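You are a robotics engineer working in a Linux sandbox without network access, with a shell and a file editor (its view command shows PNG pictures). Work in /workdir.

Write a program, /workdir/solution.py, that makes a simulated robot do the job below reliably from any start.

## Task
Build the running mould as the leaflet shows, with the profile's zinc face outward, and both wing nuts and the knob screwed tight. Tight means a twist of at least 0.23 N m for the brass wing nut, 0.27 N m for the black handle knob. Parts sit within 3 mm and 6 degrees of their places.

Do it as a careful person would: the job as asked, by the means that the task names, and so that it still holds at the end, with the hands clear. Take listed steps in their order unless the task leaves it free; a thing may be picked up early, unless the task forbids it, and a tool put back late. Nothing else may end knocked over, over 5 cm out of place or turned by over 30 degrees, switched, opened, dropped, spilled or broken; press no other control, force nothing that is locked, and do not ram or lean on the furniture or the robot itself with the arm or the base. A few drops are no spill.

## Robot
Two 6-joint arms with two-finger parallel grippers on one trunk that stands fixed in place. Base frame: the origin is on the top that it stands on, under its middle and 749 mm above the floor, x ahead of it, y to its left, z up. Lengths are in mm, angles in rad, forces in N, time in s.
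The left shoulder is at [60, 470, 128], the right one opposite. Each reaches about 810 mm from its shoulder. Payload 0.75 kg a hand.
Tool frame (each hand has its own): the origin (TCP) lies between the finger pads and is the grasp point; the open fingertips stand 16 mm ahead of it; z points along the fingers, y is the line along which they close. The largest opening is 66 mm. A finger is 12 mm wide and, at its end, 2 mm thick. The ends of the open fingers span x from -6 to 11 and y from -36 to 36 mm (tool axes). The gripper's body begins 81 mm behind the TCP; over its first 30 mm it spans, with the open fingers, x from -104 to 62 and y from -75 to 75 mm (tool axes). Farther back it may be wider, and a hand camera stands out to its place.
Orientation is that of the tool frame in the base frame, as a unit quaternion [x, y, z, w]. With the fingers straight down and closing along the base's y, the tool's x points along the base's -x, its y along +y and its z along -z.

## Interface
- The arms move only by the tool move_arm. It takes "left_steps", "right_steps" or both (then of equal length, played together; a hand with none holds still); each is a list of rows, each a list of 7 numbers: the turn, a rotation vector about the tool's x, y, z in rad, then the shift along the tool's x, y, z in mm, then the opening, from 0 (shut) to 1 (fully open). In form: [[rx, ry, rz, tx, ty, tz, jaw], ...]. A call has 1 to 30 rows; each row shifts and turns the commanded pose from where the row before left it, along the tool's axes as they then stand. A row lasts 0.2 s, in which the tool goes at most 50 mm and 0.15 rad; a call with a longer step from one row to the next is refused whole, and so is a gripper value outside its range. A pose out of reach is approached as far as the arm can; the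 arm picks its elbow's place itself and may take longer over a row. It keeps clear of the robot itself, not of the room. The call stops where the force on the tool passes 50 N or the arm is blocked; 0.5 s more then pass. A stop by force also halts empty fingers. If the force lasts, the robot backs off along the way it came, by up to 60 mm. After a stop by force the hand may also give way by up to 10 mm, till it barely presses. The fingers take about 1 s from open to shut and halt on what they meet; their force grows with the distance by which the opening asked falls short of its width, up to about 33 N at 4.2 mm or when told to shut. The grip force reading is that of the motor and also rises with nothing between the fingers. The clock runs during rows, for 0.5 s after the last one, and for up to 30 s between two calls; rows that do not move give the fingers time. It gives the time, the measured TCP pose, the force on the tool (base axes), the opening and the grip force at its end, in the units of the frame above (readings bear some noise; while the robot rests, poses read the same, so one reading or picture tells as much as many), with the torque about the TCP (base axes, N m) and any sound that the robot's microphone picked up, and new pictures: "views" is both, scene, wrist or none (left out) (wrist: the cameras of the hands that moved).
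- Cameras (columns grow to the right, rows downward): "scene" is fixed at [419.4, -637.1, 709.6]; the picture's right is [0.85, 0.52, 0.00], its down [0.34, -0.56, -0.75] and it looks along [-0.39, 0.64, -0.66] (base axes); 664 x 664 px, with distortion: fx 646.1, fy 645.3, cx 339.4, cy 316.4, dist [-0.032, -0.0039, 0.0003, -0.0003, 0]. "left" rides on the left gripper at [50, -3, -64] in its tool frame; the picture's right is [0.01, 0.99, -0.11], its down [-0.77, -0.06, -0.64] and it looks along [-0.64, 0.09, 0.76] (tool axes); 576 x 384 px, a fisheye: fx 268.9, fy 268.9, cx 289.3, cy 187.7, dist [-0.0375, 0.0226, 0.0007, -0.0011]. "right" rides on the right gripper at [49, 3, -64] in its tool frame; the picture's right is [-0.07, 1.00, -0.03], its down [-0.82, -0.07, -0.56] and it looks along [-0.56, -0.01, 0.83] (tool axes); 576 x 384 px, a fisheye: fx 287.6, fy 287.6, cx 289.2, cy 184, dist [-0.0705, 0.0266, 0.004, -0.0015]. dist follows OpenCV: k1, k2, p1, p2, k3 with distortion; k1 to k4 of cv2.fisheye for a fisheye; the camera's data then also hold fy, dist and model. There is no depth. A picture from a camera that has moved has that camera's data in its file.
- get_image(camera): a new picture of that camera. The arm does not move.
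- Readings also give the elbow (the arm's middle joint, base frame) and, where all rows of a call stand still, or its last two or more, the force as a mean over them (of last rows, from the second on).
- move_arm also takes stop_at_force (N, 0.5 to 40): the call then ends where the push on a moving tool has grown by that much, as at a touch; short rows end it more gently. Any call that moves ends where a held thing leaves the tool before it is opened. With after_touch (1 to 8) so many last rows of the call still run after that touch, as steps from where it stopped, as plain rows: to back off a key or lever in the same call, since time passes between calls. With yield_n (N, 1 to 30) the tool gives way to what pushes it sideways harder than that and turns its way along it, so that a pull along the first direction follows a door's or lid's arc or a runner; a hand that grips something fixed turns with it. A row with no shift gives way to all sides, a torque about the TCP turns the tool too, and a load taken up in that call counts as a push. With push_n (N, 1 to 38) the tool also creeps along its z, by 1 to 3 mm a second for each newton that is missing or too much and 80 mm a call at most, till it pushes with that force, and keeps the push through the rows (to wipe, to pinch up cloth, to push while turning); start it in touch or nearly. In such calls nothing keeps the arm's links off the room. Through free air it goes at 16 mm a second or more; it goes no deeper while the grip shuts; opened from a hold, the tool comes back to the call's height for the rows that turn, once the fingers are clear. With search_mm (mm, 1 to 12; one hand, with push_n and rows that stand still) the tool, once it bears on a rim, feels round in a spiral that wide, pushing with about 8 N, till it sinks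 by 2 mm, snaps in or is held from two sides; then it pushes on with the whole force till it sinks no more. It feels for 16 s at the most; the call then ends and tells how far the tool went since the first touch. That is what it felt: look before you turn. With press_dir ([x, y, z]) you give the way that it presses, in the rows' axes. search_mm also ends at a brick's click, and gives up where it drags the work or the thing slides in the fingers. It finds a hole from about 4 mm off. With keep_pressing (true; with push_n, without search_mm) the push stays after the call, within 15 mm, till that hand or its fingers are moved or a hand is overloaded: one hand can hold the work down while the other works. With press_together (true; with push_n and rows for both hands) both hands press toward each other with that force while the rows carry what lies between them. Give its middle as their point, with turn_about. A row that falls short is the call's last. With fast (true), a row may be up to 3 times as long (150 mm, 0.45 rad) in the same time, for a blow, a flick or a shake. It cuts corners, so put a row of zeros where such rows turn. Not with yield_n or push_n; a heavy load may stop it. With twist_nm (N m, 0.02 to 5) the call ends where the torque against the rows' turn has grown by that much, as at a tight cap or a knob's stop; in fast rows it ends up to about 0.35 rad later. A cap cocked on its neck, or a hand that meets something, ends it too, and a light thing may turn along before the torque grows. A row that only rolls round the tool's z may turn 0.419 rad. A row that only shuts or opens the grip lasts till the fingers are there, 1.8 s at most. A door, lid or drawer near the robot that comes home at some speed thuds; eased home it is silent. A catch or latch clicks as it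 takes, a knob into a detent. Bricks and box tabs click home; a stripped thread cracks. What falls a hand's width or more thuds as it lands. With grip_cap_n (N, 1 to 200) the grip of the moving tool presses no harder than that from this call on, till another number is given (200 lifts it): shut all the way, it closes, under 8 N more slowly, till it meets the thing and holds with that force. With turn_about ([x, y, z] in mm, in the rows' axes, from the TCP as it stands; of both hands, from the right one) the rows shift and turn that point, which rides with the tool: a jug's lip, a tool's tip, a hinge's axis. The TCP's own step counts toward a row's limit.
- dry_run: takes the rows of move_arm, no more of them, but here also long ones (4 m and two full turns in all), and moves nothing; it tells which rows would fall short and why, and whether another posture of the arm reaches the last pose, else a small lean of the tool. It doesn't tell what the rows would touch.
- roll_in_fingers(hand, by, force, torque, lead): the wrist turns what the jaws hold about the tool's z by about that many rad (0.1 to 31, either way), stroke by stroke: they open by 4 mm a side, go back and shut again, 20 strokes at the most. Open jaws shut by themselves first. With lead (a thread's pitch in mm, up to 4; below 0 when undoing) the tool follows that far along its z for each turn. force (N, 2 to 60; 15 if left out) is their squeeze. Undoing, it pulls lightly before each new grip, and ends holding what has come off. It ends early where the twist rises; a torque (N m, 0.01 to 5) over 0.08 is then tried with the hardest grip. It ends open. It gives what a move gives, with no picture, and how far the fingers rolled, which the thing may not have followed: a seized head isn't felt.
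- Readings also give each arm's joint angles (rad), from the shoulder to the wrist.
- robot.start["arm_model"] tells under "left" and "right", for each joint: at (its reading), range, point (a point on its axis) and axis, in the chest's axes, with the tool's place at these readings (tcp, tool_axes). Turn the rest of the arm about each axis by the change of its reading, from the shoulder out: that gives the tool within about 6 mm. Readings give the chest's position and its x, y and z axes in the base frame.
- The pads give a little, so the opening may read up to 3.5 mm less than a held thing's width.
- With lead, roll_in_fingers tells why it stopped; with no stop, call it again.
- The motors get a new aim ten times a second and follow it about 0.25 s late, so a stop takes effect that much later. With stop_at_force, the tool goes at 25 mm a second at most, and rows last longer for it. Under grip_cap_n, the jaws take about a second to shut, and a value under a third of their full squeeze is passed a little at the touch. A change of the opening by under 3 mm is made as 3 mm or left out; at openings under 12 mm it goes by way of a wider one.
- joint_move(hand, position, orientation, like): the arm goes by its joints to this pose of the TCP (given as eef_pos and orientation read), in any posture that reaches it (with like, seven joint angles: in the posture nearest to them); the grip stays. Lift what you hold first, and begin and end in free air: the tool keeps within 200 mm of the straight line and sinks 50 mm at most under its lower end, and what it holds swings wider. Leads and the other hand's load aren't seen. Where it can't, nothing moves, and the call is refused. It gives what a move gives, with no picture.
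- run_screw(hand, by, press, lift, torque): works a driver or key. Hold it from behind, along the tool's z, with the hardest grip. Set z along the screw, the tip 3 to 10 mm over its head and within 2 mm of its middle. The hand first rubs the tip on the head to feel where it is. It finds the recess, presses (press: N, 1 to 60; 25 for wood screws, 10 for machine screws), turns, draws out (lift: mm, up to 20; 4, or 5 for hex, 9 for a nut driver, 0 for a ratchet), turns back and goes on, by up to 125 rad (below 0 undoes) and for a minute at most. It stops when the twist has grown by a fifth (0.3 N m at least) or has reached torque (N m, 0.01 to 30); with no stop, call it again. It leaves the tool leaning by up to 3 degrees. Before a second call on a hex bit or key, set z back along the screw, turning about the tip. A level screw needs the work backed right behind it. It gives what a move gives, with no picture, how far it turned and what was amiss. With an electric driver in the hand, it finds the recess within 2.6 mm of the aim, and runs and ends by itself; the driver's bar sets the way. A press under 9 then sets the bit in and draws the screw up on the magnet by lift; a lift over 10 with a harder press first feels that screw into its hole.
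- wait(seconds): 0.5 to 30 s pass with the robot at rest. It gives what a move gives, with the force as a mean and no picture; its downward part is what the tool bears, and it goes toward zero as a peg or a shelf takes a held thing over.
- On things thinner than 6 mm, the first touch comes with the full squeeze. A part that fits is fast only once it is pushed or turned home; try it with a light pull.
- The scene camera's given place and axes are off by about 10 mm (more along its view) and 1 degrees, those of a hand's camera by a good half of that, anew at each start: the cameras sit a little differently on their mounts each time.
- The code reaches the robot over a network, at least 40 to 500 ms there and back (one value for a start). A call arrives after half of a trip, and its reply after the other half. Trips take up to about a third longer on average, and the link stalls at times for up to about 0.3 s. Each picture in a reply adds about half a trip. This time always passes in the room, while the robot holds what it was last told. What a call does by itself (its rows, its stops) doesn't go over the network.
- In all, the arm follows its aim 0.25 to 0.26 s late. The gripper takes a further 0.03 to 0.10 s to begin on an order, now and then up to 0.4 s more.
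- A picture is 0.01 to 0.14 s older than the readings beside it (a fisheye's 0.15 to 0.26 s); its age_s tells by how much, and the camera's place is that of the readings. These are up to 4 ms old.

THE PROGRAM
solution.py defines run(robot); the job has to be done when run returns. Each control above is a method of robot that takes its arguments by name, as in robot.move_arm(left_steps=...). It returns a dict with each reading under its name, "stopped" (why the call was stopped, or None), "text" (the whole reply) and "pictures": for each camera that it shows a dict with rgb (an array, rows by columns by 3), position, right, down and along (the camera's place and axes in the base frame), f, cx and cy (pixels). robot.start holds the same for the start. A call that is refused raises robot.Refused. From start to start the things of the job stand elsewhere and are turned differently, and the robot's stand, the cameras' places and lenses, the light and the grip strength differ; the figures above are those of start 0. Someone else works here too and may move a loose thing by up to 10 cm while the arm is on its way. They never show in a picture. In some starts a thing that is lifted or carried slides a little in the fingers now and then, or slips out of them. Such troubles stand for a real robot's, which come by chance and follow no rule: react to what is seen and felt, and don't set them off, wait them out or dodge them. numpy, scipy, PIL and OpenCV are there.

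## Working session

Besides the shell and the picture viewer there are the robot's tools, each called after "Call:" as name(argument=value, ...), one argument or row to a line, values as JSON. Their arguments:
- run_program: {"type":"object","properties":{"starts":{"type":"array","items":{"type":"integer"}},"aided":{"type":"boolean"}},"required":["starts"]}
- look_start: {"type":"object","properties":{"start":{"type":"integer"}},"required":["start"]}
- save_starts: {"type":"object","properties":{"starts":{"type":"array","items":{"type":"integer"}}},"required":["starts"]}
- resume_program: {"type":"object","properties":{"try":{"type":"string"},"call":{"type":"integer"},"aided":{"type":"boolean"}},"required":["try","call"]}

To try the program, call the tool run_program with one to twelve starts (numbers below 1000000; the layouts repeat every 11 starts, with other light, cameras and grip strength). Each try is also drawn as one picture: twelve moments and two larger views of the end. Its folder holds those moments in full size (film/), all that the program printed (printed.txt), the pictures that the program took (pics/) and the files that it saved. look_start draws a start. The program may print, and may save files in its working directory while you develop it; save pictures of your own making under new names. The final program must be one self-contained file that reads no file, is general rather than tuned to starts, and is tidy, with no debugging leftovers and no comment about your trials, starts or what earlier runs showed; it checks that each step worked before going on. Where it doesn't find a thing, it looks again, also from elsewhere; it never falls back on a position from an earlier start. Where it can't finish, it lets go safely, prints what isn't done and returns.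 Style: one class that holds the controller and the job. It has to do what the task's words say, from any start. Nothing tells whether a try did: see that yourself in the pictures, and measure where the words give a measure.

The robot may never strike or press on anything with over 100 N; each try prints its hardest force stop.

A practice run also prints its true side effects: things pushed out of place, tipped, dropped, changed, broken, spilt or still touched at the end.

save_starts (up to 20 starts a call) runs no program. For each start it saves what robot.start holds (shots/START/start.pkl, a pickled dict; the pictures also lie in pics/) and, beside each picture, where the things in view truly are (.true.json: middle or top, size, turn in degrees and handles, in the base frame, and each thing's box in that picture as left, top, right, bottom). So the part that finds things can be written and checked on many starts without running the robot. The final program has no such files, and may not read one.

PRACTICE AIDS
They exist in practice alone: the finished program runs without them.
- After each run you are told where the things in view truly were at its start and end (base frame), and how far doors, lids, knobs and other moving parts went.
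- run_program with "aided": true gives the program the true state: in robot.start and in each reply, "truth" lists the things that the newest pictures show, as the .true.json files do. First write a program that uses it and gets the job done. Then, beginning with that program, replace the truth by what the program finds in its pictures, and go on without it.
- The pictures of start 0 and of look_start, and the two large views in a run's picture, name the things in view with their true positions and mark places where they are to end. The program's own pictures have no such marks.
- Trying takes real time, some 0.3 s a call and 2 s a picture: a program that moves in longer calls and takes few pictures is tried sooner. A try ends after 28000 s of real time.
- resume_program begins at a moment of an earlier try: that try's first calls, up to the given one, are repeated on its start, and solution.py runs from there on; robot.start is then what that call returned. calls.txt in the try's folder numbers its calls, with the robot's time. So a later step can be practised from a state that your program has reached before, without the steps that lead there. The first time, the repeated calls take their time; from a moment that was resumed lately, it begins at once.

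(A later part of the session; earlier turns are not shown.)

```bash
cd /workdir && wc -l src/*.py && cat build.sh dev.sh lg.sh
```

```text
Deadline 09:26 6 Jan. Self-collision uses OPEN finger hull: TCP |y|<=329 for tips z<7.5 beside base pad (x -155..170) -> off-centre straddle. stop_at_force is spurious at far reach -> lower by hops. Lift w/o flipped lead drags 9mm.
Thread torque rises ~0.3-0.8 Nm/rad after seat. Troubles seen: start19 stock slid 10mm; start12 plate left fingers twice at end of lift (fell back in slot).
   18 src/00_head.py
  169 src/01_geom.py
  159 src/02_shapes.py
  233 src/03_edges.py
  117 src/04_calib.py
   72 src/05_job.py
  193 src/10_motion.py
  191 src/11_sight.py
  209 src/12_plan.py
  261 src/13_hand.py
   56 src/14_build.py
    7 src/99_run.py
 1685 total
#!/bin/sh
cd /workdir && cat src/*.py > solution.py && python3 -c "import ast;ast.parse(open('solution.py').read())"
#!/bin/sh
# dev.sh body.py : sources + hooks + a dev run()
cd /workdir && cat src/*.py dev/dbg.py dev/log.py "$1" > solution.py && python3 -c "import ast;ast.parse(open('solution.py').read())"
#!/bin/sh
grep -vE "${2:-settle}" /workdir/runs/$1/log.txt | cut -c1-200 | sed -E 's/(settle \[[^]]*\] \[[^]]*\]).*\]/\1/;'
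```

```bash
cd /workdir && cat src/00_head.py src/01_geom.py src/02_shapes.py
```

```text
"""Builds the plasterer's running mould.

The hand cameras first calibrate both arms on the grain of the bench. Every part is then found
and followed by fitting the edges of its shape to the pictures, on the bench and in the fingers.
Lengths are in mm, angles in rad, and poses are 4 x 4 matrices in the base frame.
"""
from itertools import islice, product
from types import SimpleNamespace as Record

import cv2
import numpy as np
from numpy.linalg import inv, norm
from scipy.spatial import ConvexHull
from scipy.spatial.distance import cdist
from scipy.spatial.transform import Rotation

RANDOM = np.random.default_rng(0)

# ---------------------------------------------------------------- poses


def rot(axis, angle):
    """Rotation matrix about axis 0, 1 or 2."""
    c, s = np.cos(angle), np.sin(angle)
    i, j = (axis + 1) % 3, (axis + 2) % 3
    R = np.eye(3)
    R[i, i], R[i, j], R[j, i], R[j, j] = c, -s, s, c
    return R


def rigid(R, p):
    T = np.eye(4)
    T[:3, :3], T[:3, 3] = R, p
    return T


def at(x=0.0, y=0.0, z=0.0, yaw=0.0):
    return rigid(rot(2, yaw), (x, y, z))


def carry(T, points):
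    return np.asarray(points, float) @ T[:3, :3].T + T[:3, 3]


def nudge(T, step):
    """T shifted by step[:3] and turned about its own origin by step[3:]."""
    return rigid(Rotation.from_rotvec(step[3:]).as_matrix() @ T[:3, :3], T[:3, 3] + step[:3])


def differ(A, B):
    """The step that nudges B to A."""
    return np.r_[A[:3, 3] - B[:3, 3], Rotation.from_matrix(A[:3, :3] @ B[:3, :3].T).as_rotvec()]


def unit(v):
    return v / (norm(v, axis=-1, keepdims=True) + 1e-12)


def yaw_of(T):
    return np.arctan2(T[1, 0], T[0, 0])


def wrap(angle):
    return (angle + np.pi) % (2 * np.pi) - np.pi


# ---------------------------------------------------------------- cameras


def project(lens, points):
    """Pixels, in a hand's fisheye, of points that are given in its frame."""
    x, y, z = points[..., 0], points[..., 1], points[..., 2]
    k = [float(c) for c in lens["dist"]]
    r = np.hypot(x, y) + 1e-6
    t = np.arctan2(r, z)
    s = t * t
    gain = np.where(t < 1.35, t * (1 + s * (k[0] + s * (k[1] + s * (k[2] + s * k[3])))), 9) / r
    return np.stack([lens["cx"] + lens["f"] * gain * x, lens["cy"] + lens["fy"] * gain * y], -1)


def pixels_of(view, points):
    return project(view.lens, (points - view.T[:3, 3].astype(points.dtype)) @ view.T[:3, :3].astype(points.dtype))


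def camera_pose(lens):
    u, _, v = np.linalg.svd(np.array([lens["right"], lens["down"], lens["along"]]).T)
    return rigid(u @ v, lens["position"])


def sample(image, pixels):
    """Bilinear samples at a two-dimensional array of pixels; zero outside the picture."""
    return cv2.remap(image, pixels.astype(np.float32), None, cv2.INTER_LINEAR)


def blur(image, sigma):
    return cv2.GaussianBlur(image, (0, 0), sigma)


def level_grid(low, high, z, step):
    """Points of a level rectangle; x runs along the columns."""
    x, y = np.meshgrid(np.arange(low[0], high[0], step), np.arange(low[1], high[1], step))
    return np.dstack([x, y, np.full(x.shape, z)]).astype(np.float32)


# ---------------------------------------------------------------- an arm, in its shoulder's frame

UPPER_ARM, FOREARM, HAND = np.array([59.55, 0.0, 300.0]), 300.0, 199.75
REACH = 600.0                                            # from the shoulder to the wrist
LOW = np.array([-3.0, -1.75, 0.4, -2.2, 0.3, -3.0])
HIGH = np.array([3.0, 1.18, 3.0, 2.2, 2.15, 3.0])
SAG = np.array([0, 2.2, 3.0, 12.0, 12.0, 0]) / 1000      # rad per N m
SLACK = np.array([16, 45, 0, 20, 0, 20]) / 1000          # a turn that gets a joint past its friction
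ROLL, STROKE = np.eye(6)[5], np.pi + 0.3                 # the last joint, and the turn it makes to drive a nut
PITCH = np.array([0, 1, 1, 0, 1, 0])                     # the joints that turn as the hand rises or sinks
PARKED = np.array([0, -0.4, 1.6, 0, 1.8, 0])
OPEN, MARGIN = 66.0, 18.0                                # the jaws' widest opening; room to keep on the way
SIDE_GAP = 6.0                                           # room between a part and each finger that passes it
DOWN = rot(1, np.pi)
TIPS, PADS = 15.5, at(3.5, 0, 8)                         # the fingertips and the pads' middle, in the tool's frame


def skeleton(q):
    """Tool pose, a point on each joint's axis, and the axes, at the joint angles q."""
    waist = rot(2, q[0])
    elbow = waist @ rot(1, q[1]) @ UPPER_ARM
    fore = waist @ rot(1, q[1] + q[2]) @ rot(2, q[3])
    wrist = elbow + FOREARM * fore[:, 2]
    tool = fore @ rot(1, q[4]) @ rot(2, q[5])
    points = np.array([0 * elbow, 0 * elbow, elbow, wrist, wrist, wrist])
    axes = np.array([waist[:, 2], waist[:, 1], waist[:, 1], fore[:, 2], fore[:, 1], tool[:, 2]])
    return rigid(tool, wrist + HAND * tool[:, 2]), points, axes


def forward(q):
    return skeleton(q)[0]


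def inverse(T):
    """Elbow-up joint angles of a tool pose; the arm is stretched toward one out of reach."""
    wrist = T[:3, 3] - HAND * T[:3, 2]
    upper, crook = norm(UPPER_ARM), np.arctan2(UPPER_ARM[0], UPPER_ARM[2])
    bend = np.arccos(np.clip((wrist @ wrist - upper**2 - FOREARM**2) / (2 * upper * FOREARM), -1, 1))
    waist = np.arctan2(wrist[1], wrist[0])
    lean = np.arctan2(norm(wrist[:2]), wrist[2])
    lean -= np.arctan2(FOREARM * np.sin(bend), upper + FOREARM * np.cos(bend))
    M = (rot(2, waist) @ rot(1, lean + bend)).T @ T[:3, :3]
    return np.array([waist, lean - crook, bend + crook, np.arctan2(M[1, 2], M[0, 2]),
                     np.arccos(np.clip(M[2, 2], -1, 1)), np.arctan2(M[2, 1], -M[2, 0])])


def stride(turns):
    """About how far the hand goes for these turns of the joints."""
    return norm(turns * (450, 450, 350, 200, 200, 130))


def weight_torque(q, load=0.0):
    """Torque (N m) on each joint from the arm's weight and a load (kg) in the fingers."""
    T, points, axes = skeleton(q)
    masses = ((2, 0.8, 0.6 * points[2]), (3, 0.75, 0.45 * points[2] + 0.55 * points[3]),
              (6, 0.9, carry(T, (-10, 0, -120))), (6, load, T[:3, 3]))
    torque = np.zeros(6)
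    for n, mass, centre in masses:
        lever = centre - points[:n]
        torque[:n] += 9.81e-3 * mass * (lever[:, 0] * axes[:n, 1] - lever[:, 1] * axes[:n, 0])
    return torque


# Balls (x, y, z, radius) that cover a shut finger and the rest of the hand, in the tool's frame, and the mast.
FINGER_BALLS = np.array([(0.5, 1.5, 13, 2.7), (6.5, 1.5, 13, 2.7), (0, 3, 5, 4), (8, 3, 5, 4), (0, 5, -7, 6),
                         (10, 5, -7, 6), (1, 8, -22, 9), (12, 8, -22, 9), (7, 14, -44, 21), (7, 18, -64, 26),
                         (0, 20, -100, 28)])
PALM_BALLS = np.array([(0, 50, -105, 28), (0, -50, -105, 28), (54, 0, -70, 20), (42, 0, -98, 22), (0, 0, -115, 38),
                       (-55, 0, -125, 25), (-88, 0, -112, 35), (0, 0, -160, 40), (0, 0, -200, 48)], float)
MAST_BALLS = np.array([(0, 0, z, 52) for z in (0, 25, 50)] + [(-0.28 * (z - 60), 0, z, 32) for z in range(90, 700, 30)])


def arm_balls(q, gap):
    """Balls that cover the hand and, as the last ten, the forearm and the upper arm."""
    T, (_, _, elbow, wrist, _, _), _ = skeleton(q)
    finger = FINGER_BALLS + (0, gap / 2, 0, 0)
    hand = np.vstack([finger, finger * (1, -1, 1, 1), PALM_BALLS])
    hand[:, :3] = carry(T, hand[:, :3])
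    share = np.arange(6)[:, None] / 6
    links = np.vstack([elbow + share * (wrist - elbow), (1 - share[1:5]) * elbow])
    return np.vstack([hand, np.hstack([links, np.full((10, 1), 44)])])


# ---------------------------------------------------------------- shapes


def box(xs, ys, zs):
    return np.array(list(product(xs, ys, zs)), float)


def prism(outline, half):
    """An outline in x and z, drawn out along y."""
    return np.array([(x, y, z) for x, z in outline for y in (-half, half)], float)


def turned(profile, x=0.0, y=0.0):
    """A profile of (radius, z), turned about an upright axis."""
    angles = np.arange(24) * np.pi / 12
    return np.array([(x + r * np.cos(a), y + r * np.sin(a), z) for r, z in profile for a in angles])


def stud(x, y, foot, top):
    return turned([(3, foot), (3, top - 1.5), (2, top)], x, y)


def shape(pieces, holes=(), spacing=3.0):
    """A solid made of convex pieces, with sample points along its edges and its holes' rims."""
    hulls = [ConvexHull(piece) for piece in pieces]
    planes = [np.unique(hull.equations.round(4), axis=0) for hull in hulls]
    rows = []
    for hull in hulls:
        for face, k in product(range(len(hull.simplices)), range(3)):
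            other = hull.neighbors[face, k]
            one, two = hull.equations[face, :3], hull.equations[other, :3]
            if face < other and one @ two < 0.9995:
                a, b = hull.points[np.delete(hull.simplices[face], k)]
                count = max(1, round(norm(b - a) / spacing))
                rows += [(a + (b - a) * (i + 0.5) / count, unit(b - a), one, two) for i in range(count)]
    rows = np.array(rows)
    rounded = (rows[:, 2] * rows[:, 3]).sum(1) > 0.9
    angles = (np.arange(24)[:, None, None] + 0.5) * np.pi / 12
    probes = rows[:, 0] + 0.2 * (np.cos(angles) * rows[:, 2] + np.sin(angles) * np.cross(rows[:, 1], rows[:, 2]))
    buried = np.any([(probes @ p[:, :3].T + p[:, 3] < 0).all(2) for p in planes], 0).sum(0)
    real = (buried < 24) & (rounded | (buried != 12))
    rows, rounded = list(rows[real]), list(rounded[real])
    for centre, radius, normal in holes:
        side = np.roll(normal, 1)
        for a in angles.ravel():
            spoke = np.cos(a) * side + np.sin(a) * np.cross(normal, side)
            rows.append((centre + radius * spoke, np.cross(normal, spoke), normal, normal))
            rounded.append(False)
    rows, corners = np.array(rows, float), np.vstack(pieces)
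    spots = rows[np.unique(rows[:, 0] // (4 * spacing), axis=0, return_index=True)[1], 0]
    return Record(pieces=pieces, planes=planes, points=rows[:, 0], tangents=rows[:, 1], normals=rows[:, 2:],
                  rounded=np.array(rounded), spots=spots, low=corners.min(0), high=corners.max(0),
                  boxes=np.array([(piece.min(0), piece.max(0)) for piece in pieces]))


def resized(solid, scale):
    lengths = {key: scale * getattr(solid, key) for key in ("points", "spots", "low", "high", "boxes")}
    return Record(**{**vars(solid), **lengths, "planes": [planes * (1, 1, 1, scale) for planes in solid.planes]})


def middle(thing):
    return carry(thing.pose, (thing.solid.low + thing.solid.high) / 2)


def among(thing, things):
    return any(thing is other for other in things)


def cloud(solid, pose):
    """Small balls along a solid's edges."""
    return np.hstack([carry(pose, solid.spots), np.ones((len(solid.spots), 1))])


def apart(balls, others):
    return (cdist(balls[:, :3], others[:, :3]) - others[:, 3] - balls[:, 3:]).min()


def distance_to(thing, points):
    """Distance of each point from the boxes round a thing's pieces."""
    local = ((points - thing.pose[:3, 3]) @ thing.pose[:3, :3])[:, None]
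    outside = np.maximum(thing.solid.boxes[:, 0] - local, local - thing.solid.boxes[:, 1])
    return (norm(outside.clip(0), axis=2) + outside.max(2).clip(None, 0)).min(1)


def blocked(solid, points, eye, margin):
    """Which lines of sight from the points to the eye pass through the solid (all in its frame)."""
    ray = eye - points + 1e-9
    a, b = (solid.low - margin - points) / ray, (solid.high + margin - points) / ray
    near = np.flatnonzero(np.minimum(a, b).max(1).clip(0) < np.maximum(a, b).min(1).clip(None, 1))
    hit = np.zeros(len(points), bool)
    for planes in solid.planes if len(near) else ():
        start = points[near] @ planes[:, :3].T + planes[:, 3] - margin
        rate = ray[near] @ planes[:, :3].T + 1e-12
        cross = -start / rate
        hit[near] |= np.where(rate < 0, cross, 0).max(1).clip(0) < np.where(rate > 0, cross, 1).min(1).clip(None, 1)
    return hit


TOP, LAP, BRACE = 85.0, 45.0, 12.0    # top of slipper and stock, floor of their joint, a brace's thickness
STUD_X, STUD_Y, HOLES = 165.0, 88.0, 93.5
UP = np.array([0.0, 0.0, 1.0])


def slipper_shape():
    half = prism([(9.7, LAP), (110, LAP), (110, TOP - 6), (104, TOP), (11.8, TOP), (9.7, TOP - 4)], 20)[:, (1, 0, 2)]
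    return shape([box((-20, 20), (-110, 110), (0, LAP)), half, half * (1, -1, 1),
                  box((-18, 18), (70.5, 104), (TOP, TOP + BRACE)),
                  stud(0, -STUD_Y, TOP, 108), stud(0, STUD_Y, TOP + BRACE, 120)])


def stock_shape():
    spans = [(-42, 0, -21, 0), (-21, LAP, 21, LAP), (21, 0, 48, 0), (48, 21, 131, 59), (131, 59, 149, 59),
             (149, 59, 174, 39), (174, 39, 188, 10), (188, 10, 196, 0.1), (196, 0, 226, 0)]
    board = [prism([(a, u), (b, v), (b, TOP), (a, TOP)], 9) for a, u, b, v in spans]
    lips = [np.vstack([box(xs, (-23, -15), (0, 75)), box(xs, (-23, -17.7), (80,))]) for xs in ((23.5, 42.5), (197, 216))]
    spacers = [box(xs, (-15, -9), (0, 80)) for xs in ((23.5, 32), (207.5, 216))]
    return shape(board + lips + spacers + [stud(STUD_X, 0, TOP, 121)], [((0, 0, TOP), 4, UP)])


def plate_shape():
    spans = [(-85.5, 0, -75, 0), (-75, 12, -20, 19), (-20, 19, -3, 25), (-3, 25, 11.5, 42), (11.5, 50, 26, 50),
             (26, 42, 44, 37), (44, 37, 59, 23), (59, 23, 70, 4), (70, 0, 85.5, 0)]
    sheet = [prism([(a, u), (b, v), (b, 80), (a, 80)], 2.5) for a, u, b, v in spans]
    return shape(sheet + [box((-68, -36), (-2.5, 2.5), (80, 107))],
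                 [((-52, 2.5 * side, 97.5), 3.5, np.array([0.0, side, 0.0])) for side in (-1, 1)])


def nut_shape():
    wing = prism([(4.5, 0.5), (8, 0.5), (15.8, 9), (15.8, 19), (11, 19), (4.5, 9)], 2)
    return shape([turned([(8, 0), (8, 9)]), wing, wing * (-1, 1, 1)], [((0, 0, 9), 2.8, UP)], 1.2)


def knob_shape():
    return shape([turned([(11.8, 0), (11.8, 16), (11, 22)]), turned([(11, 22), (17, 31), (19, 42), (15, 51), (4, 55)])], spacing=2.0)


def finger_shape(side):
    blade = [(x, y, 15.5) for x in (-2, 9) for y in (0, 2.5)]
    blade += [(-10.5, 6, -42), (25.5, 6, -42), (-10.5, 21, -42), (23, 21, -42)]
    knuckle = blade[4:] + [(-13, 9.4, -75), (31, 7.3, -55), (-13, 32, -75), (24, 32, -46), (27, 32, -62), (-13, 32, -46)]
    return shape([np.array(piece, float) * (1, side, 1) for piece in (blade, knuckle)])


SHAPES = {
    "slipper": slipper_shape(),
    "stock": stock_shape(),
    "plate": plate_shape(),
    "pin": shape([turned([(2.2, 0), (3.85, 4), (3.85, 58)]), turned([(8.85, 58), (8.85, 73.7)])], spacing=2.0),
    "brace": shape([box((-107.5, 107.5), (-13, 13), (0, BRACE))], [((x, 0, BRACE), 3.75, UP) for x in (-HOLES, HOLES)]),
    "nut": nut_shape(),
    "knob": knob_shape(),
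    "block": shape([box((-115, 115), (-22, 22), (0, 24))]),
}
ARM_BASE = shape([box((-100, 100), (-45, 45), (-128, -120)), box((-72, 72), (-72, 72), (-128, -120)),
                  box((-58, 58), (-58, 58), (-128, 35)), box((-182, 0), (-42, 42), (-128, -50))], spacing=50)
LEAFLET, LEAFLET_LEAN = shape([box((-230, 230), (0, 80), (0, 325))], spacing=50), rigid(rot(0, -0.6), (0, 0, 0))
FINGERS = {side: finger_shape(side) for side in (-1, 1)}
```

```bash
cd /workdir && cat src/03_edges.py src/04_calib.py src/05_job.py
```

```text
# ---------------------------------------------------------------- edges in pictures


def fingers(tool, gap):
    return [Record(solid=solid, pose=tool @ at(y=side * gap / 2)) for side, solid in FINGERS.items()]


def open_field(lens, mount, gap):
    """Mask of the pixels that show neither the dark rim of the lens nor the hand's own fingers."""
    mask = np.ones(lens["rgb"].shape[:2], np.uint8)
    rows, columns = np.indices(mask.shape)
    radius = np.hypot(columns - lens["cx"], rows - lens["cy"]).astype(int)
    lit = np.bincount(radius.ravel(), blur(lens["rgb"], 1).max(2).ravel() > 16) / np.bincount(radius.ravel()).clip(1)
    mask[radius > np.flatnonzero(lit > 0.3).max(initial=0) - 4] = 0
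    mix = np.linspace(0, 1, 9)[:, None, None, None]
    for finger in fingers(inv(mount), gap):
        for piece in finger.solid.pieces:
            points = carry(finger.pose, (mix * piece[:, None] + (1 - mix) * piece).reshape(-1, 3))
            points = points[points[:, 2] > 0.25 * norm(points, axis=1)]
            cv2.fillConvexPoly(mask, cv2.convexHull(project(lens, points).round().astype(np.int32)), 0)
    return cv2.erode(mask, np.ones((7, 7)), borderValue=0)


def slopes(image):
    return [cv2.Scharr(image, -1, 1 - k, k) / 32 for k in (0, 1)]


def doubled(x, y):
    """A direction with its angle doubled, so that opposite directions count alike."""
    return np.stack([x * x - y * y, 2 * x * y], -1)


def tone(view):
    return blur(view.lens["rgb"].astype(np.float32), 0.8)


def prepare(view):
    """Adds to a view its colour slopes, the slope that mere grain gives, and a map of the edges' directions."""
    view.mask = open_field(view.lens, view.arm.mount, view.gap)
    gain = 10000 * cv2.dilate(view.mask, np.ones((3, 3))).astype(np.float32) / (blur(tone(view).mean(2), 8) + 20)
    slope = np.array(slopes(tone(view))) * gain[..., None]
    energy = (slope**2).sum((0, 3))
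    view.slope, view.grain = slope.astype(np.int16), 1.5 * np.median(energy[view.mask > 0])**0.5 + 40
    view.edges = doubled(*slope).sum(2) / (blur(energy, 1.5) + view.grain**2)[..., None]


def outline(view, part, screens):
    """The part's edge points that a view shows past the screens: places, pixels and normals in the picture."""
    solid, eye = part.solid, view.T[:3, 3]
    facing = (solid.normals * (carry(inv(part.pose), eye) - solid.points)[:, None]).sum(2) > 0
    index = np.flatnonzero(np.where(solid.rounded, facing[:, 0] != facing[:, 1], facing.any(1)))
    points = carry(part.pose, solid.points[index])
    pixels = pixels_of(view, points)
    along = pixels_of(view, points + 0.1 * solid.tangents[index] @ part.pose[:3, :3].T) - pixels
    depth = norm(points - eye, axis=1)
    length = 10 * norm(along, axis=1) * depth / view.lens["f"]
    seen = (sample(view.mask, pixels[None])[0] > 0) & (length > 0.25)
    ahead = unit(points[seen] - eye) @ (view.balls[:, :3] - eye).T
    inside = norm(view.balls[:, :3] - eye, axis=1)**2 - ahead**2 < view.balls[:, 3]**2
    seen[seen] = ~(inside & (ahead > 0) & (ahead < depth[seen, None])).any(1)
    for screen in [part] + [thing for thing in screens + view.screens if thing is not part]:
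        back = inv(screen.pose)
        seen[seen] = ~blocked(screen.solid, carry(back, points[seen]), carry(back, eye), -0.05 if screen is part else 0.3)
        if not seen.any():
            break
    points, pixels, across = points[seen], pixels[seen], unit(along[seen])[:, ::-1] * (1, -1)
    rates = np.stack([10 * ((pixels_of(view, points + 0.1 * axis) - pixels) * across).sum(1) for axis in np.eye(3)], 1)
    return Record(view=view, index=index[seen], points=points, pixels=pixels, across=across, rates=rates,
                  length=length[seen].clip(0, 1))


def outlines(views, parts, screens):
    found = [outline(view, part, screens) for view in views for part in parts]
    return [edges for edges in found if len(edges.points) > 2]


def nearest_edges(edges, reach):
    """Offset (pixels) of the likeliest edge within reach of each point, and how distinct it is (0 to 1)."""
    view, across = edges.view, edges.across
    if view.slope is None:
        return np.zeros(len(across)), np.full(len(across), 0.7)
    offsets = np.arange(-np.ceil(reach) - 0.5, np.ceil(reach) + 0.6, 0.5)
    spots = edges.pixels[:, None] + offsets[:, None] * across[:, None]
    along = (across[:, ::-1] * (1, -1))[:, None]
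    profile = norm(sum(sample(view.slope[k], spots + shift * along) * across[:, k, None, None]
                       for shift in (-1.5, 0, 1.5) for k in (0, 1)), axis=2) / 3
    left, top, right = profile[:, :-2], profile[:, 1:-1], profile[:, 2:]
    distinct = top**2 / (top**2 + view.grain**2) * ((top > left) & (top >= right))
    best = (distinct * top**0.3 * np.exp(-(offsets[1:-1] / reach)**2)).argmax(1)
    left, top, right, distinct = (a[np.arange(len(best)), best] for a in (left, top, right, distinct))
    peak = 0.25 * (right - left) / np.maximum(2 * top - left - right, 1e-9)
    return offsets[best + 1] + peak.clip(-0.25, 0.25), distinct


def body_rates(edges, pivot):
    """Pixels by which each edge point moves along its normal as its part shifts and turns in a frame."""
    rates = edges.rates @ pivot[:3, :3]
    return np.hstack([rates, np.cross(carry(inv(pivot), edges.points), rates)])


def moved(pivot, step):
    return pivot @ nudge(np.eye(4), step) @ inv(pivot)


def mounted(part, seat, play=1.0):
    """A part of the mould, as a body to fit within its play about a seat."""
    pivot = at(*seat[:3, 3], yaw_of(part.pose))
    return Record(parts=[part], pivot=pivot, step=differ(inv(pivot) @ part.pose, at()), loose=np.full(6, 0.7),
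                  spread=play * np.array([0.6, 0.6, 0.4, 0.004, 0.004, 0.1 if part.name == "nut" else 0.007]))


def agreement(found, pivot, moves, smear):
    """For each move of the outlines: how well the edges agree that fix them along the pivot's x, y and z (to 1)."""
    total, weight = np.zeros((len(moves), 3)), np.full(3, 1e-9)
    for edges in found:
        points = edges.points.astype(np.float32) @ moves[:, :3, :3].transpose(0, 2, 1) + moves[:, None, :3, 3]
        field = blur(edges.view.edges, smear) if smear else edges.view.edges
        response = (sample(field, pixels_of(edges.view, points)) * doubled(*edges.across.T)).sum(2)
        share = (edges.rates @ pivot[:3, :3])**2 * edges.length[:, None]
        total, weight = total + response @ share, weight + share.sum(0)
    return total / weight


def support(views, parts, screens):
    """How well the pictures bear out the parts' poses: about 0 if they aren't there, and up to 1 if they are."""
    found = outlines(views, parts, screens)
    agree = agreement(found, parts[0].pose, np.eye(4, dtype=np.float32)[None], 0)[0]
    return (agree.min() + agree.mean()) / 2 * min(1, sum(len(edges.points) for edges in found) / 25)


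def hunt(views, body, screens, smears=(3, 1.5, 1)):
    """Moves a body, within its spread, to where a random search finds its edges best borne out."""
    found = outlines(views, body.parts, screens)
    best, scatter = np.zeros(6), np.diag(body.spread)
    for smear in smears:
        steps = np.vstack([best, best + RANDOM.normal(size=(200, 6)) @ scatter])
        moves = np.array([moved(body.pivot, step) for step in steps], np.float32)
        merit = agreement(found, body.pivot, moves, smear).mean(1) - 0.002 * ((steps / body.spread)**2).sum(1)
        elite = steps[np.argsort(-merit)[:12]]
        best, scatter = elite[0], 0.6 * np.linalg.cholesky(np.cov(elite.T) + 0.02 * scatter.T @ scatter).T
    body.step = best
    for part in body.parts:
        part.pose = moved(body.pivot, best) @ part.pose


def fit(views, bodies, screens, reaches=(4, 3, 2, 2), resize=False):
    """Fits the bodies' edges to the views. Returns the covariance of their steps, and the factor on their size."""
    spread = np.r_[np.ravel([body.spread for body in bodies]), np.ravel([view.doubt for view in views]),
                   0.03 if resize else 1e-9]
    total = np.r_[np.ravel([body.step for body in bodies]), np.zeros(6 * len(views) + 1)]
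    views = [Record(**vars(view), slots=6 * (len(bodies) + k) + np.arange(6)) for k, view in enumerate(views)]
    for reach in reaches:
        system = np.column_stack([np.diag(spread**-2), -total * spread**-2])
        for b, body in enumerate(bodies):
            for edges in outlines(views, body.parts, screens):
                miss, distinct = nearest_edges(edges, reach)
                weight = np.sqrt(distinct * edges.length / (1 + (3 * miss / reach)**2)) / 1.2
                rates = np.column_stack([body_rates(edges, body.pivot), -body_rates(edges, edges.view.T),
                                         (edges.rates * (edges.points - body.parts[0].pose[:3, 3])).sum(1)])
                add_rows(system, np.r_[6 * b:6 * b + 6, edges.view.slots, len(total) - 1], rates * weight[:, None], miss * weight)
        step = np.linalg.solve(system[:, :-1], system[:, -1])
        total += step
        for view in views:
            view.T = moved(view.T, step[view.slots]) @ view.T
        for b, body in enumerate(bodies):
            body.step = total[6 * b:6 * b + 6]
            for part in body.parts:
                part.pose = moved(body.pivot, step[6 * b:6 * b + 6]) @ part.pose
                part.solid = resized(part.solid, 1 + step[-1]) if resize else part.solid
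    return inv(system[:, :-1])[:6 * len(bodies), :6 * len(bodies)], 1 + total[-1]


def edge_plan(views, grid):
    """The directions of the edges that the views agree on at a level grid's height."""
    total, weight = np.zeros(grid.shape[:2] + (2,), np.float32), np.full(grid.shape[:2], 0.2, np.float32)
    for view in views:
        pixels = pixels_of(view, grid)
        drop = np.float32(max(view.T[2, 3] - grid[0, 0, 2], 1))
        share = sample(view.mask, pixels) * (drop / norm(grid - view.T[:3, 3].astype(np.float32), axis=2))**4
        direction = unit(doubled(*slopes(sample(tone(view), pixels))).sum(2))
        total += direction * (share * sample(norm(view.edges, axis=2), pixels))[..., None]
        weight += share
    return total / weight[..., None]


def correlate(plan, template):
    return cv2.filter2D(plan, -1, template, borderType=cv2.BORDER_CONSTANT)


def sightings(views, solid, height, foot, low, high, turns):
    """The likeliest upright poses of a solid in a rectangle of the bench, by its level edges at one height."""
    step = 1.5
    grid = level_grid(low, high, foot + height, step)
    plan = blur(edge_plan(views, grid), 0.8)
    rim = (np.abs(solid.points[:, 2] - height) < 0.7) & (np.abs(solid.tangents[:, 2]) < 0.1)
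    centre = at(*(solid.points[rim, :2].min(0) + solid.points[rim, :2].max(0)) / 2)
    half = int(norm(solid.points[rim, :2] - centre[:2, 3], axis=1).max() / step) + 2
    best, best_yaw = np.full(grid.shape[:2], -1.0), np.zeros(grid.shape[:2])
    for yaw in np.arange(90 if half > 20 else 1) * np.pi / 90:
        x, y, _ = (carry(at(yaw=yaw) @ inv(centre), solid.points[rim]) / step).round().astype(int).T + half
        template = np.zeros((2 * half + 1, 2 * half + 1, 2), np.float32)
        np.add.at(template, (y, x), -doubled(*(rot(2, yaw) @ solid.tangents[rim].T)[:2]))
        score = sum(correlate(plan[..., k], template[..., k]) for k in (0, 1))
        best, best_yaw = np.maximum(best, score), np.where(score > best, yaw, best_yaw)
    for _ in range(30):
        cell = np.unravel_index(best.argmax(), best.shape)
        yield [at(*grid[cell][:2], foot, best_yaw[cell] + turn) @ inv(centre) for turn in turns]
        best[norm(grid - grid[cell], axis=2) < 20] = -1


def leaflet_foot(views, bench):
    """Pose of the leaflet's lower edge: a strip of paper that is paler than the bench before and beside it."""
    grid = level_grid((-520, -640), (680, 640), bench, 5)
    total, weight = np.zeros(grid.shape[:2], np.float32), np.full(grid.shape[:2], 0.5, np.float32)
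    for name in {view.arm.name for view in views}:
        own = [(view, pixels_of(view, grid)) for view in views if view.arm.name == name]
        seen = np.array([sample(view.mask, pixels) > 0 for view, pixels in own])
        blue = np.log([sample(cv2.dilate(tone(view)[..., 2], np.ones((3, 3))), pixels) + 5 for view, pixels in own])
        total += ((blue - np.median(blue[seen & (norm(grid - (130, 0, 0), axis=2) < 200)])).clip(0) * seen).sum(0)
        weight += seen.sum(0)
    best, spread = [], level_grid((-280, -280), (281, 281), 0, 5)
    for yaw in np.radians(np.arange(0, 360, 2)):
        x, y, _ = np.moveaxis(carry(at(yaw=-yaw), spread), 2, 0)
        strip = (0 < y) & (y < 70)
        paper, before, beside = (correlate(total / weight, (area / area.sum()).astype(np.float32)) for area in (
            strip & (abs(x) < 205), (-40 < y) & (y < 0) & (abs(x) < 205), strip & (abs(abs(x) - 245) < 25)))
        away = grid - (130, 0, 0)
        facing = (unit(away) @ rot(2, yaw)[:, 1] > 0.5) & (norm(away, axis=2) < 520)
        score = (2 * paper - before - beside) * facing
        best.append((score.max(), *grid.reshape(-1, 3)[score.argmax()], yaw))
    return at(*max(best)[1:])


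# ---------------------------------------------------------------- calibration on the bench's grain

# Postures of the right arm, mirrored for the left, that show its half of the bench and exercise every joint.
SURVEY = np.array([(0.99, 0.02, 1.54, -0.16, 1.74, -2.26), (1.11, -0.23, 1.88, -0.43, 1.78, -0.58),
                   (2.3, 0.05, 1.7, -0.95, 1.82, -0.89), (2.37, -0.16, 1.99, -0.44, 2.04, -1.14),
                   (2.39, -0.69, 2.19, -0.33, 1.19, 2.31), (1.44, -0.16, 1.78, 0.42, 2.0, 1.25),
                   (1.31, 0.45, 0.89, 0.56, 1.89, 1.82), (1.12, -0.04, 1.7, 0.59, 1.42, 2.57),
                   (0.83, -0.7, 2.2, 0.85, 1.47, 2.2), (0.93, -0.58, 1.92, 0.28, 1.49, 0.51)])
# Spread of an arm's errors: joint zeros, give under weight, the camera's seat, the shoulder's seat.
ERROR_SPREAD = np.array([[0.015] * 3 + [0.04] * 3, [0.002] * 6, [5] * 3 + [0.006] * 3, [3] * 3 + [0.005, 0.005, 1e-6]])


def grain_marks(view):
    """Distinct marks in a view of the bench: where they seem to lie, their looks, and the rays to them."""
    corner = view.T[:2, 3] - 420
    grid = level_grid(corner, corner + 840, 0, 1)
    pixels = pixels_of(view, grid)
    grain = sample(blur(np.log(view.lens["rgb"].mean(2, dtype=np.float32) + 8), 0.7), pixels)
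    grain -= blur(grain, 10)
    usable = cv2.erode(sample(view.mask, pixels) * (np.abs(grain) < 0.4), np.ones((13, 13)))
    usable[view.T[2, 3] < 0.4 * norm(grid - view.T[:3, 3], axis=2)] = 0
    picture = np.clip(128 + 500 * grain, 0, 255).astype(np.uint8)
    marks, looks = cv2.SIFT_create(contrastThreshold=0.02).detectAndCompute(picture, usable)
    best = sorted((i for i, mark in enumerate(marks) if mark.size < 14), key=lambda i: -marks[i].response)[:700]
    places = np.array([(*(marks[i].pt + corner - 0.25), 0) for i in best]).reshape(-1, 3)
    return Record(places=places, looks=looks[best] if best else None, rays=unit(carry(inv(view.T), places)),
                  angles=np.radians([marks[i].angle for i in best]))


def shared_marks(a, b):
    """The rays of two views to the marks that both show, or None."""
    if min(len(a.places), len(b.places)) < 10:
        return None
    pairs = [(x.queryIdx, x.trainIdx) for x, y in cv2.BFMatcher().knnMatch(a.looks, b.looks, 2)
             if x.distance < 0.8 * y.distance]
    i, j = np.array(pairs, int).reshape(-1, 2).T
    likely = (norm(a.places[i] - b.places[j], axis=1) < 110) & (np.abs(wrap(a.angles[i] - b.angles[j])) < 0.4)
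    i, j = i[likely], j[likely]
    if len(i) < 8:
        return None
    agree = cv2.findHomography(a.places[i, :2], b.places[j, :2], cv2.RANSAC, 2)[1].ravel() > 0
    return (a.rays[i[agree][:80]], b.rays[j[agree][:80]]) if agree.sum() >= 8 else None


def landing(view, rays, bench):
    """Where rays meet the bench, how that changes with the camera's pose, and a pixel's size there."""
    rays = rays @ view.T[:3, :3].T
    length = (bench - view.T[2, 3]) / rays[:, 2]
    lever = rays * length[:, None]
    shift = np.dstack([np.tile(np.eye(2), (len(rays), 1, 1)), -rays[:, :2] / rays[:, 2:]])
    size = length / view.lens["f"] / np.abs(rays[:, 2])**0.5
    return view.T[:2, 3] + lever[:, :2], np.dstack([shift, np.cross(lever[:, None], shift)]), size


def joint_readings(arm, lens):
    return inverse(inv(arm.shoulder) @ camera_pose(lens) @ inv(arm.bracket))


def true_joints(errors, q, load=0.0):
    return q + errors[0] + errors[1] * weight_torque(q, load)


def true_camera(arm, errors, q):
    """The camera's pose at the joint readings q, and how it changes with each of the arm's errors."""
    base = nudge(arm.shoulder, errors[3])
    tool, points, axes = skeleton(true_joints(errors, q))
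    camera = tool @ nudge(arm.bracket, errors[2])
    joints = np.hstack([np.cross(axes, camera[:3, 3] - points), axes]).T
    shoulder = np.eye(6)
    shoulder[:3, 3:] = np.cross(np.eye(3), camera[:3, 3]).T
    return base @ camera, np.hstack([joints, joints * weight_torque(q), np.kron(np.eye(2), tool[:3, :3]), shoulder])


def add_rows(system, columns, rates, misses):
    """Adds weighted rows, rates @ step = misses, to the normal equations in system."""
    system[np.ix_(columns, np.r_[columns, -1])] += rates.T @ np.column_stack([rates, misses])


def adjust(arms, views):
    """Finds the arms' errors and the views' poses; returns the bench's height and the marks that lie on it."""
    grain = [grain_marks(view) for view in views]
    links = [(i, j, rays) for i in range(len(views)) for j in range(i) if (rays := shared_marks(grain[i], grain[j]))]
    count, bench = 6 * len(views) + 24 * len(arms) + 1, 0.0
    slots = {arm.name: 6 * len(views) + 24 * k + np.arange(24) for k, arm in enumerate(arms)}
    for doubt in (60, 30, 15, 8, 4, 2, 1, 0.6, 0.5, 0.5, 0.5):
        system, marks = np.zeros((count, count + 1)), [np.zeros((0, 2))]
        for i, j, rays in links:
            (p, one, a), (q, two, b) = landing(views[i], rays[0], bench), landing(views[j], rays[1], bench)
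            size = np.hypot(a, b)
            one[:, :, 2] -= (p - q) * ((a / size)**2 / (views[i].T[2, 3] - bench))[:, None]
            two[:, :, 2] += (p - q) * ((b / size)**2 / (views[j].T[2, 3] - bench))[:, None]
            off = norm(p - q, axis=1) / size
            weight = 1 / (1 + (off / (2 * doubt))**2) / max(0.35, doubt / 2) / size
            rates = np.dstack([one, -two, (two - one)[:, :, 2]]) * weight[:, None, None]
            add_rows(system, np.r_[6 * i:6 * i + 6, 6 * j:6 * j + 6, count - 1], rates.reshape(-1, 13),
                     ((q - p) * weight[:, None]).ravel())
            if np.median(off) < 1:
                marks.append(p[off < 1])
        for k, view in enumerate(views):
            camera, rates = true_camera(view.arm, view.arm.errors, joint_readings(view.arm, view.lens))
            trust = 1 / np.repeat([0.35, 0.001], 3)
            trust /= np.sqrt(1 + (norm(differ(camera, view.T) * trust) / (7 * doubt))**4)
            add_rows(system, np.r_[6 * k:6 * k + 6, slots[view.arm.name]],
                     np.hstack([np.eye(6), -rates]) * trust[:, None], differ(camera, view.T) * trust)
        for arm in arms:
            add_rows(system, slots[arm.name], np.diag(1 / ERROR_SPREAD.ravel()), -(arm.errors / ERROR_SPREAD).ravel())
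        add_rows(system, [count - 1], np.array([[0.1]]), [-0.1 * bench])
        step = np.linalg.solve(system[:, :-1], system[:, -1])
        bench += step[-1]
        for k, view in enumerate(views):
            view.T = nudge(view.T, step[6 * k:6 * k + 6])
        for arm in arms:
            arm.errors = arm.errors + step[slots[arm.name]].reshape(4, 6)
            arm.mount, arm.base = nudge(arm.bracket, arm.errors[2]), nudge(arm.shoulder, arm.errors[3])
    return bench, np.vstack(marks)


# ---------------------------------------------------------------- the job

HALF_TURNS, ANY_TURN = np.arange(2) * np.pi, np.arange(12) * np.pi / 6
AWAY = at(z=-1000)
TILTS = np.radians([0, 10, -10, 20, -20, 30, -30])


def kind(rim, least, foot=0, guesses=(0,), width=0, mass=0, holds=(), spins=HALF_TURNS, tilts=TILTS, alike=(0,), off=3.5,
         keys=((0, 0, 0),), fork=0):
    """How a kind of part is found and held.

    rim: height of the edges it is sought by; least: the support that shows it; foot: height at which it stands;
    guesses: turns that its rim doesn't tell apart; holds: where the fingertips go, with the hand at one of the spins
    and tilts, and the tool's axis off behind them; alike: turns that leave it as it was."""
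    return Record(**locals())


KINDS = {
    "brace": kind(BRACE, 0.55, width=26, mass=0.04, holds=[(x, 0, 1.5) for x in (0, 20, -20, 40, -40, 62, -62)], alike=HALF_TURNS,
                  keys=[(-HOLES, 0, 0), (HOLES, 0, 0)]),
    "slipper": kind(TOP, 0.45, guesses=HALF_TURNS, width=40, mass=0.4, holds=[(0, 0, 34)],
                    spins=HALF_TURNS + np.pi / 2, tilts=(0,)),
    "stock": kind(TOP, 0.45, guesses=HALF_TURNS, width=18, mass=0.15, holds=[(x, 0, 62) for x in (90, 72, 108)],
                  keys=[(0, 0, 0), (0, 0, LAP)]),
    "block": kind(24, 0.45),
    "pin": kind(73.7, 0.5, foot=4, width=17.7, mass=0.01, holds=[(0, 0, 60)], spins=ANY_TURN, alike=ANY_TURN),
    "plate": kind(80, 0.35, foot=4, width=5, mass=0.06, holds=[(-7, 0, 63)], keys=[(-82, 0, 0), (82, 0, 0)]),
    "knob": kind(42, 0.45, width=38, mass=0.04, holds=[(0, 0, 25)], spins=ANY_TURN, alike=ANY_TURN, off=0, fork=-5.5),
    "nut": kind(9, 0.3, guesses=ANY_TURN[:6], width=16, mass=0.02, holds=[(0, 0, 1)], alike=ANY_TURN, off=0, fork=2.5),
}
BRACE_END = kind(BRACE, 0.55, width=54, holds=[(x, y, 1.5) for x in (60, -60, 80, -80, 97, -97) for y in (14, -14)],
                 tilts=np.r_[TILTS, 0.7, -0.7, 0.85, -0.85])


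def new_part(name, scale, pose=at()):
    return Record(name=name, kind=KINDS[name], solid=resized(SHAPES[name], scale), pose=pose)


def place(parts, poses):
    for part, pose in zip(parts, poses):
        part.pose = pose


def price(plan):
    return plan.cost if plan else np.inf


def cheapest(plans):
    return min(plans, key=price, default=None)


def brace_seat(side, z):
    return at(STUD_X / 2, side * STUD_Y / 2, z, np.arctan2(-side * STUD_Y, STUD_X))


def stage(name, kind, seat, hosts, entries, aside=0.0, release=0.0, twist=0.0):
    """One of the leaflet's steps after the slipper.

    seat: the part's pose in the mould; hosts: what carries its two ends (0 the slipper, 1 the stock); entries: the
    heights over the seat at which it enters something; aside: how far toward a chamfer it is aimed; release: the
    height from which it slides home by itself; twist: how tight it is screwed, in N m."""
    return Record(**locals())


STEPS = [stage("stock", "stock", at(), (0, 0), (TOP, TOP - LAP)),
         stage("pin", "pin", at(z=TOP - 58), (1, 1), (58,)),
         stage("profile plate", "plate", at(119.7, -12, 4), (1, 1), (81,), aside=-1, release=20),
         stage("low brace", "brace", brace_seat(-1, TOP), (0, 1), (36, 23)),
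         stage("high brace", "brace", brace_seat(1, TOP + BRACE), (0, 1), (24,)),
         stage("low wing nut", "nut", at(0, -STUD_Y, TOP + BRACE), (0, 0), (11,), twist=0.23),
         stage("high wing nut", "nut", at(0, STUD_Y, TOP + 2 * BRACE), (0, 0), (11,), twist=0.23),
         stage("knob", "knob", at(STUD_X, 0, TOP + 2 * BRACE), (1, 1), (12,), twist=0.27)]
```

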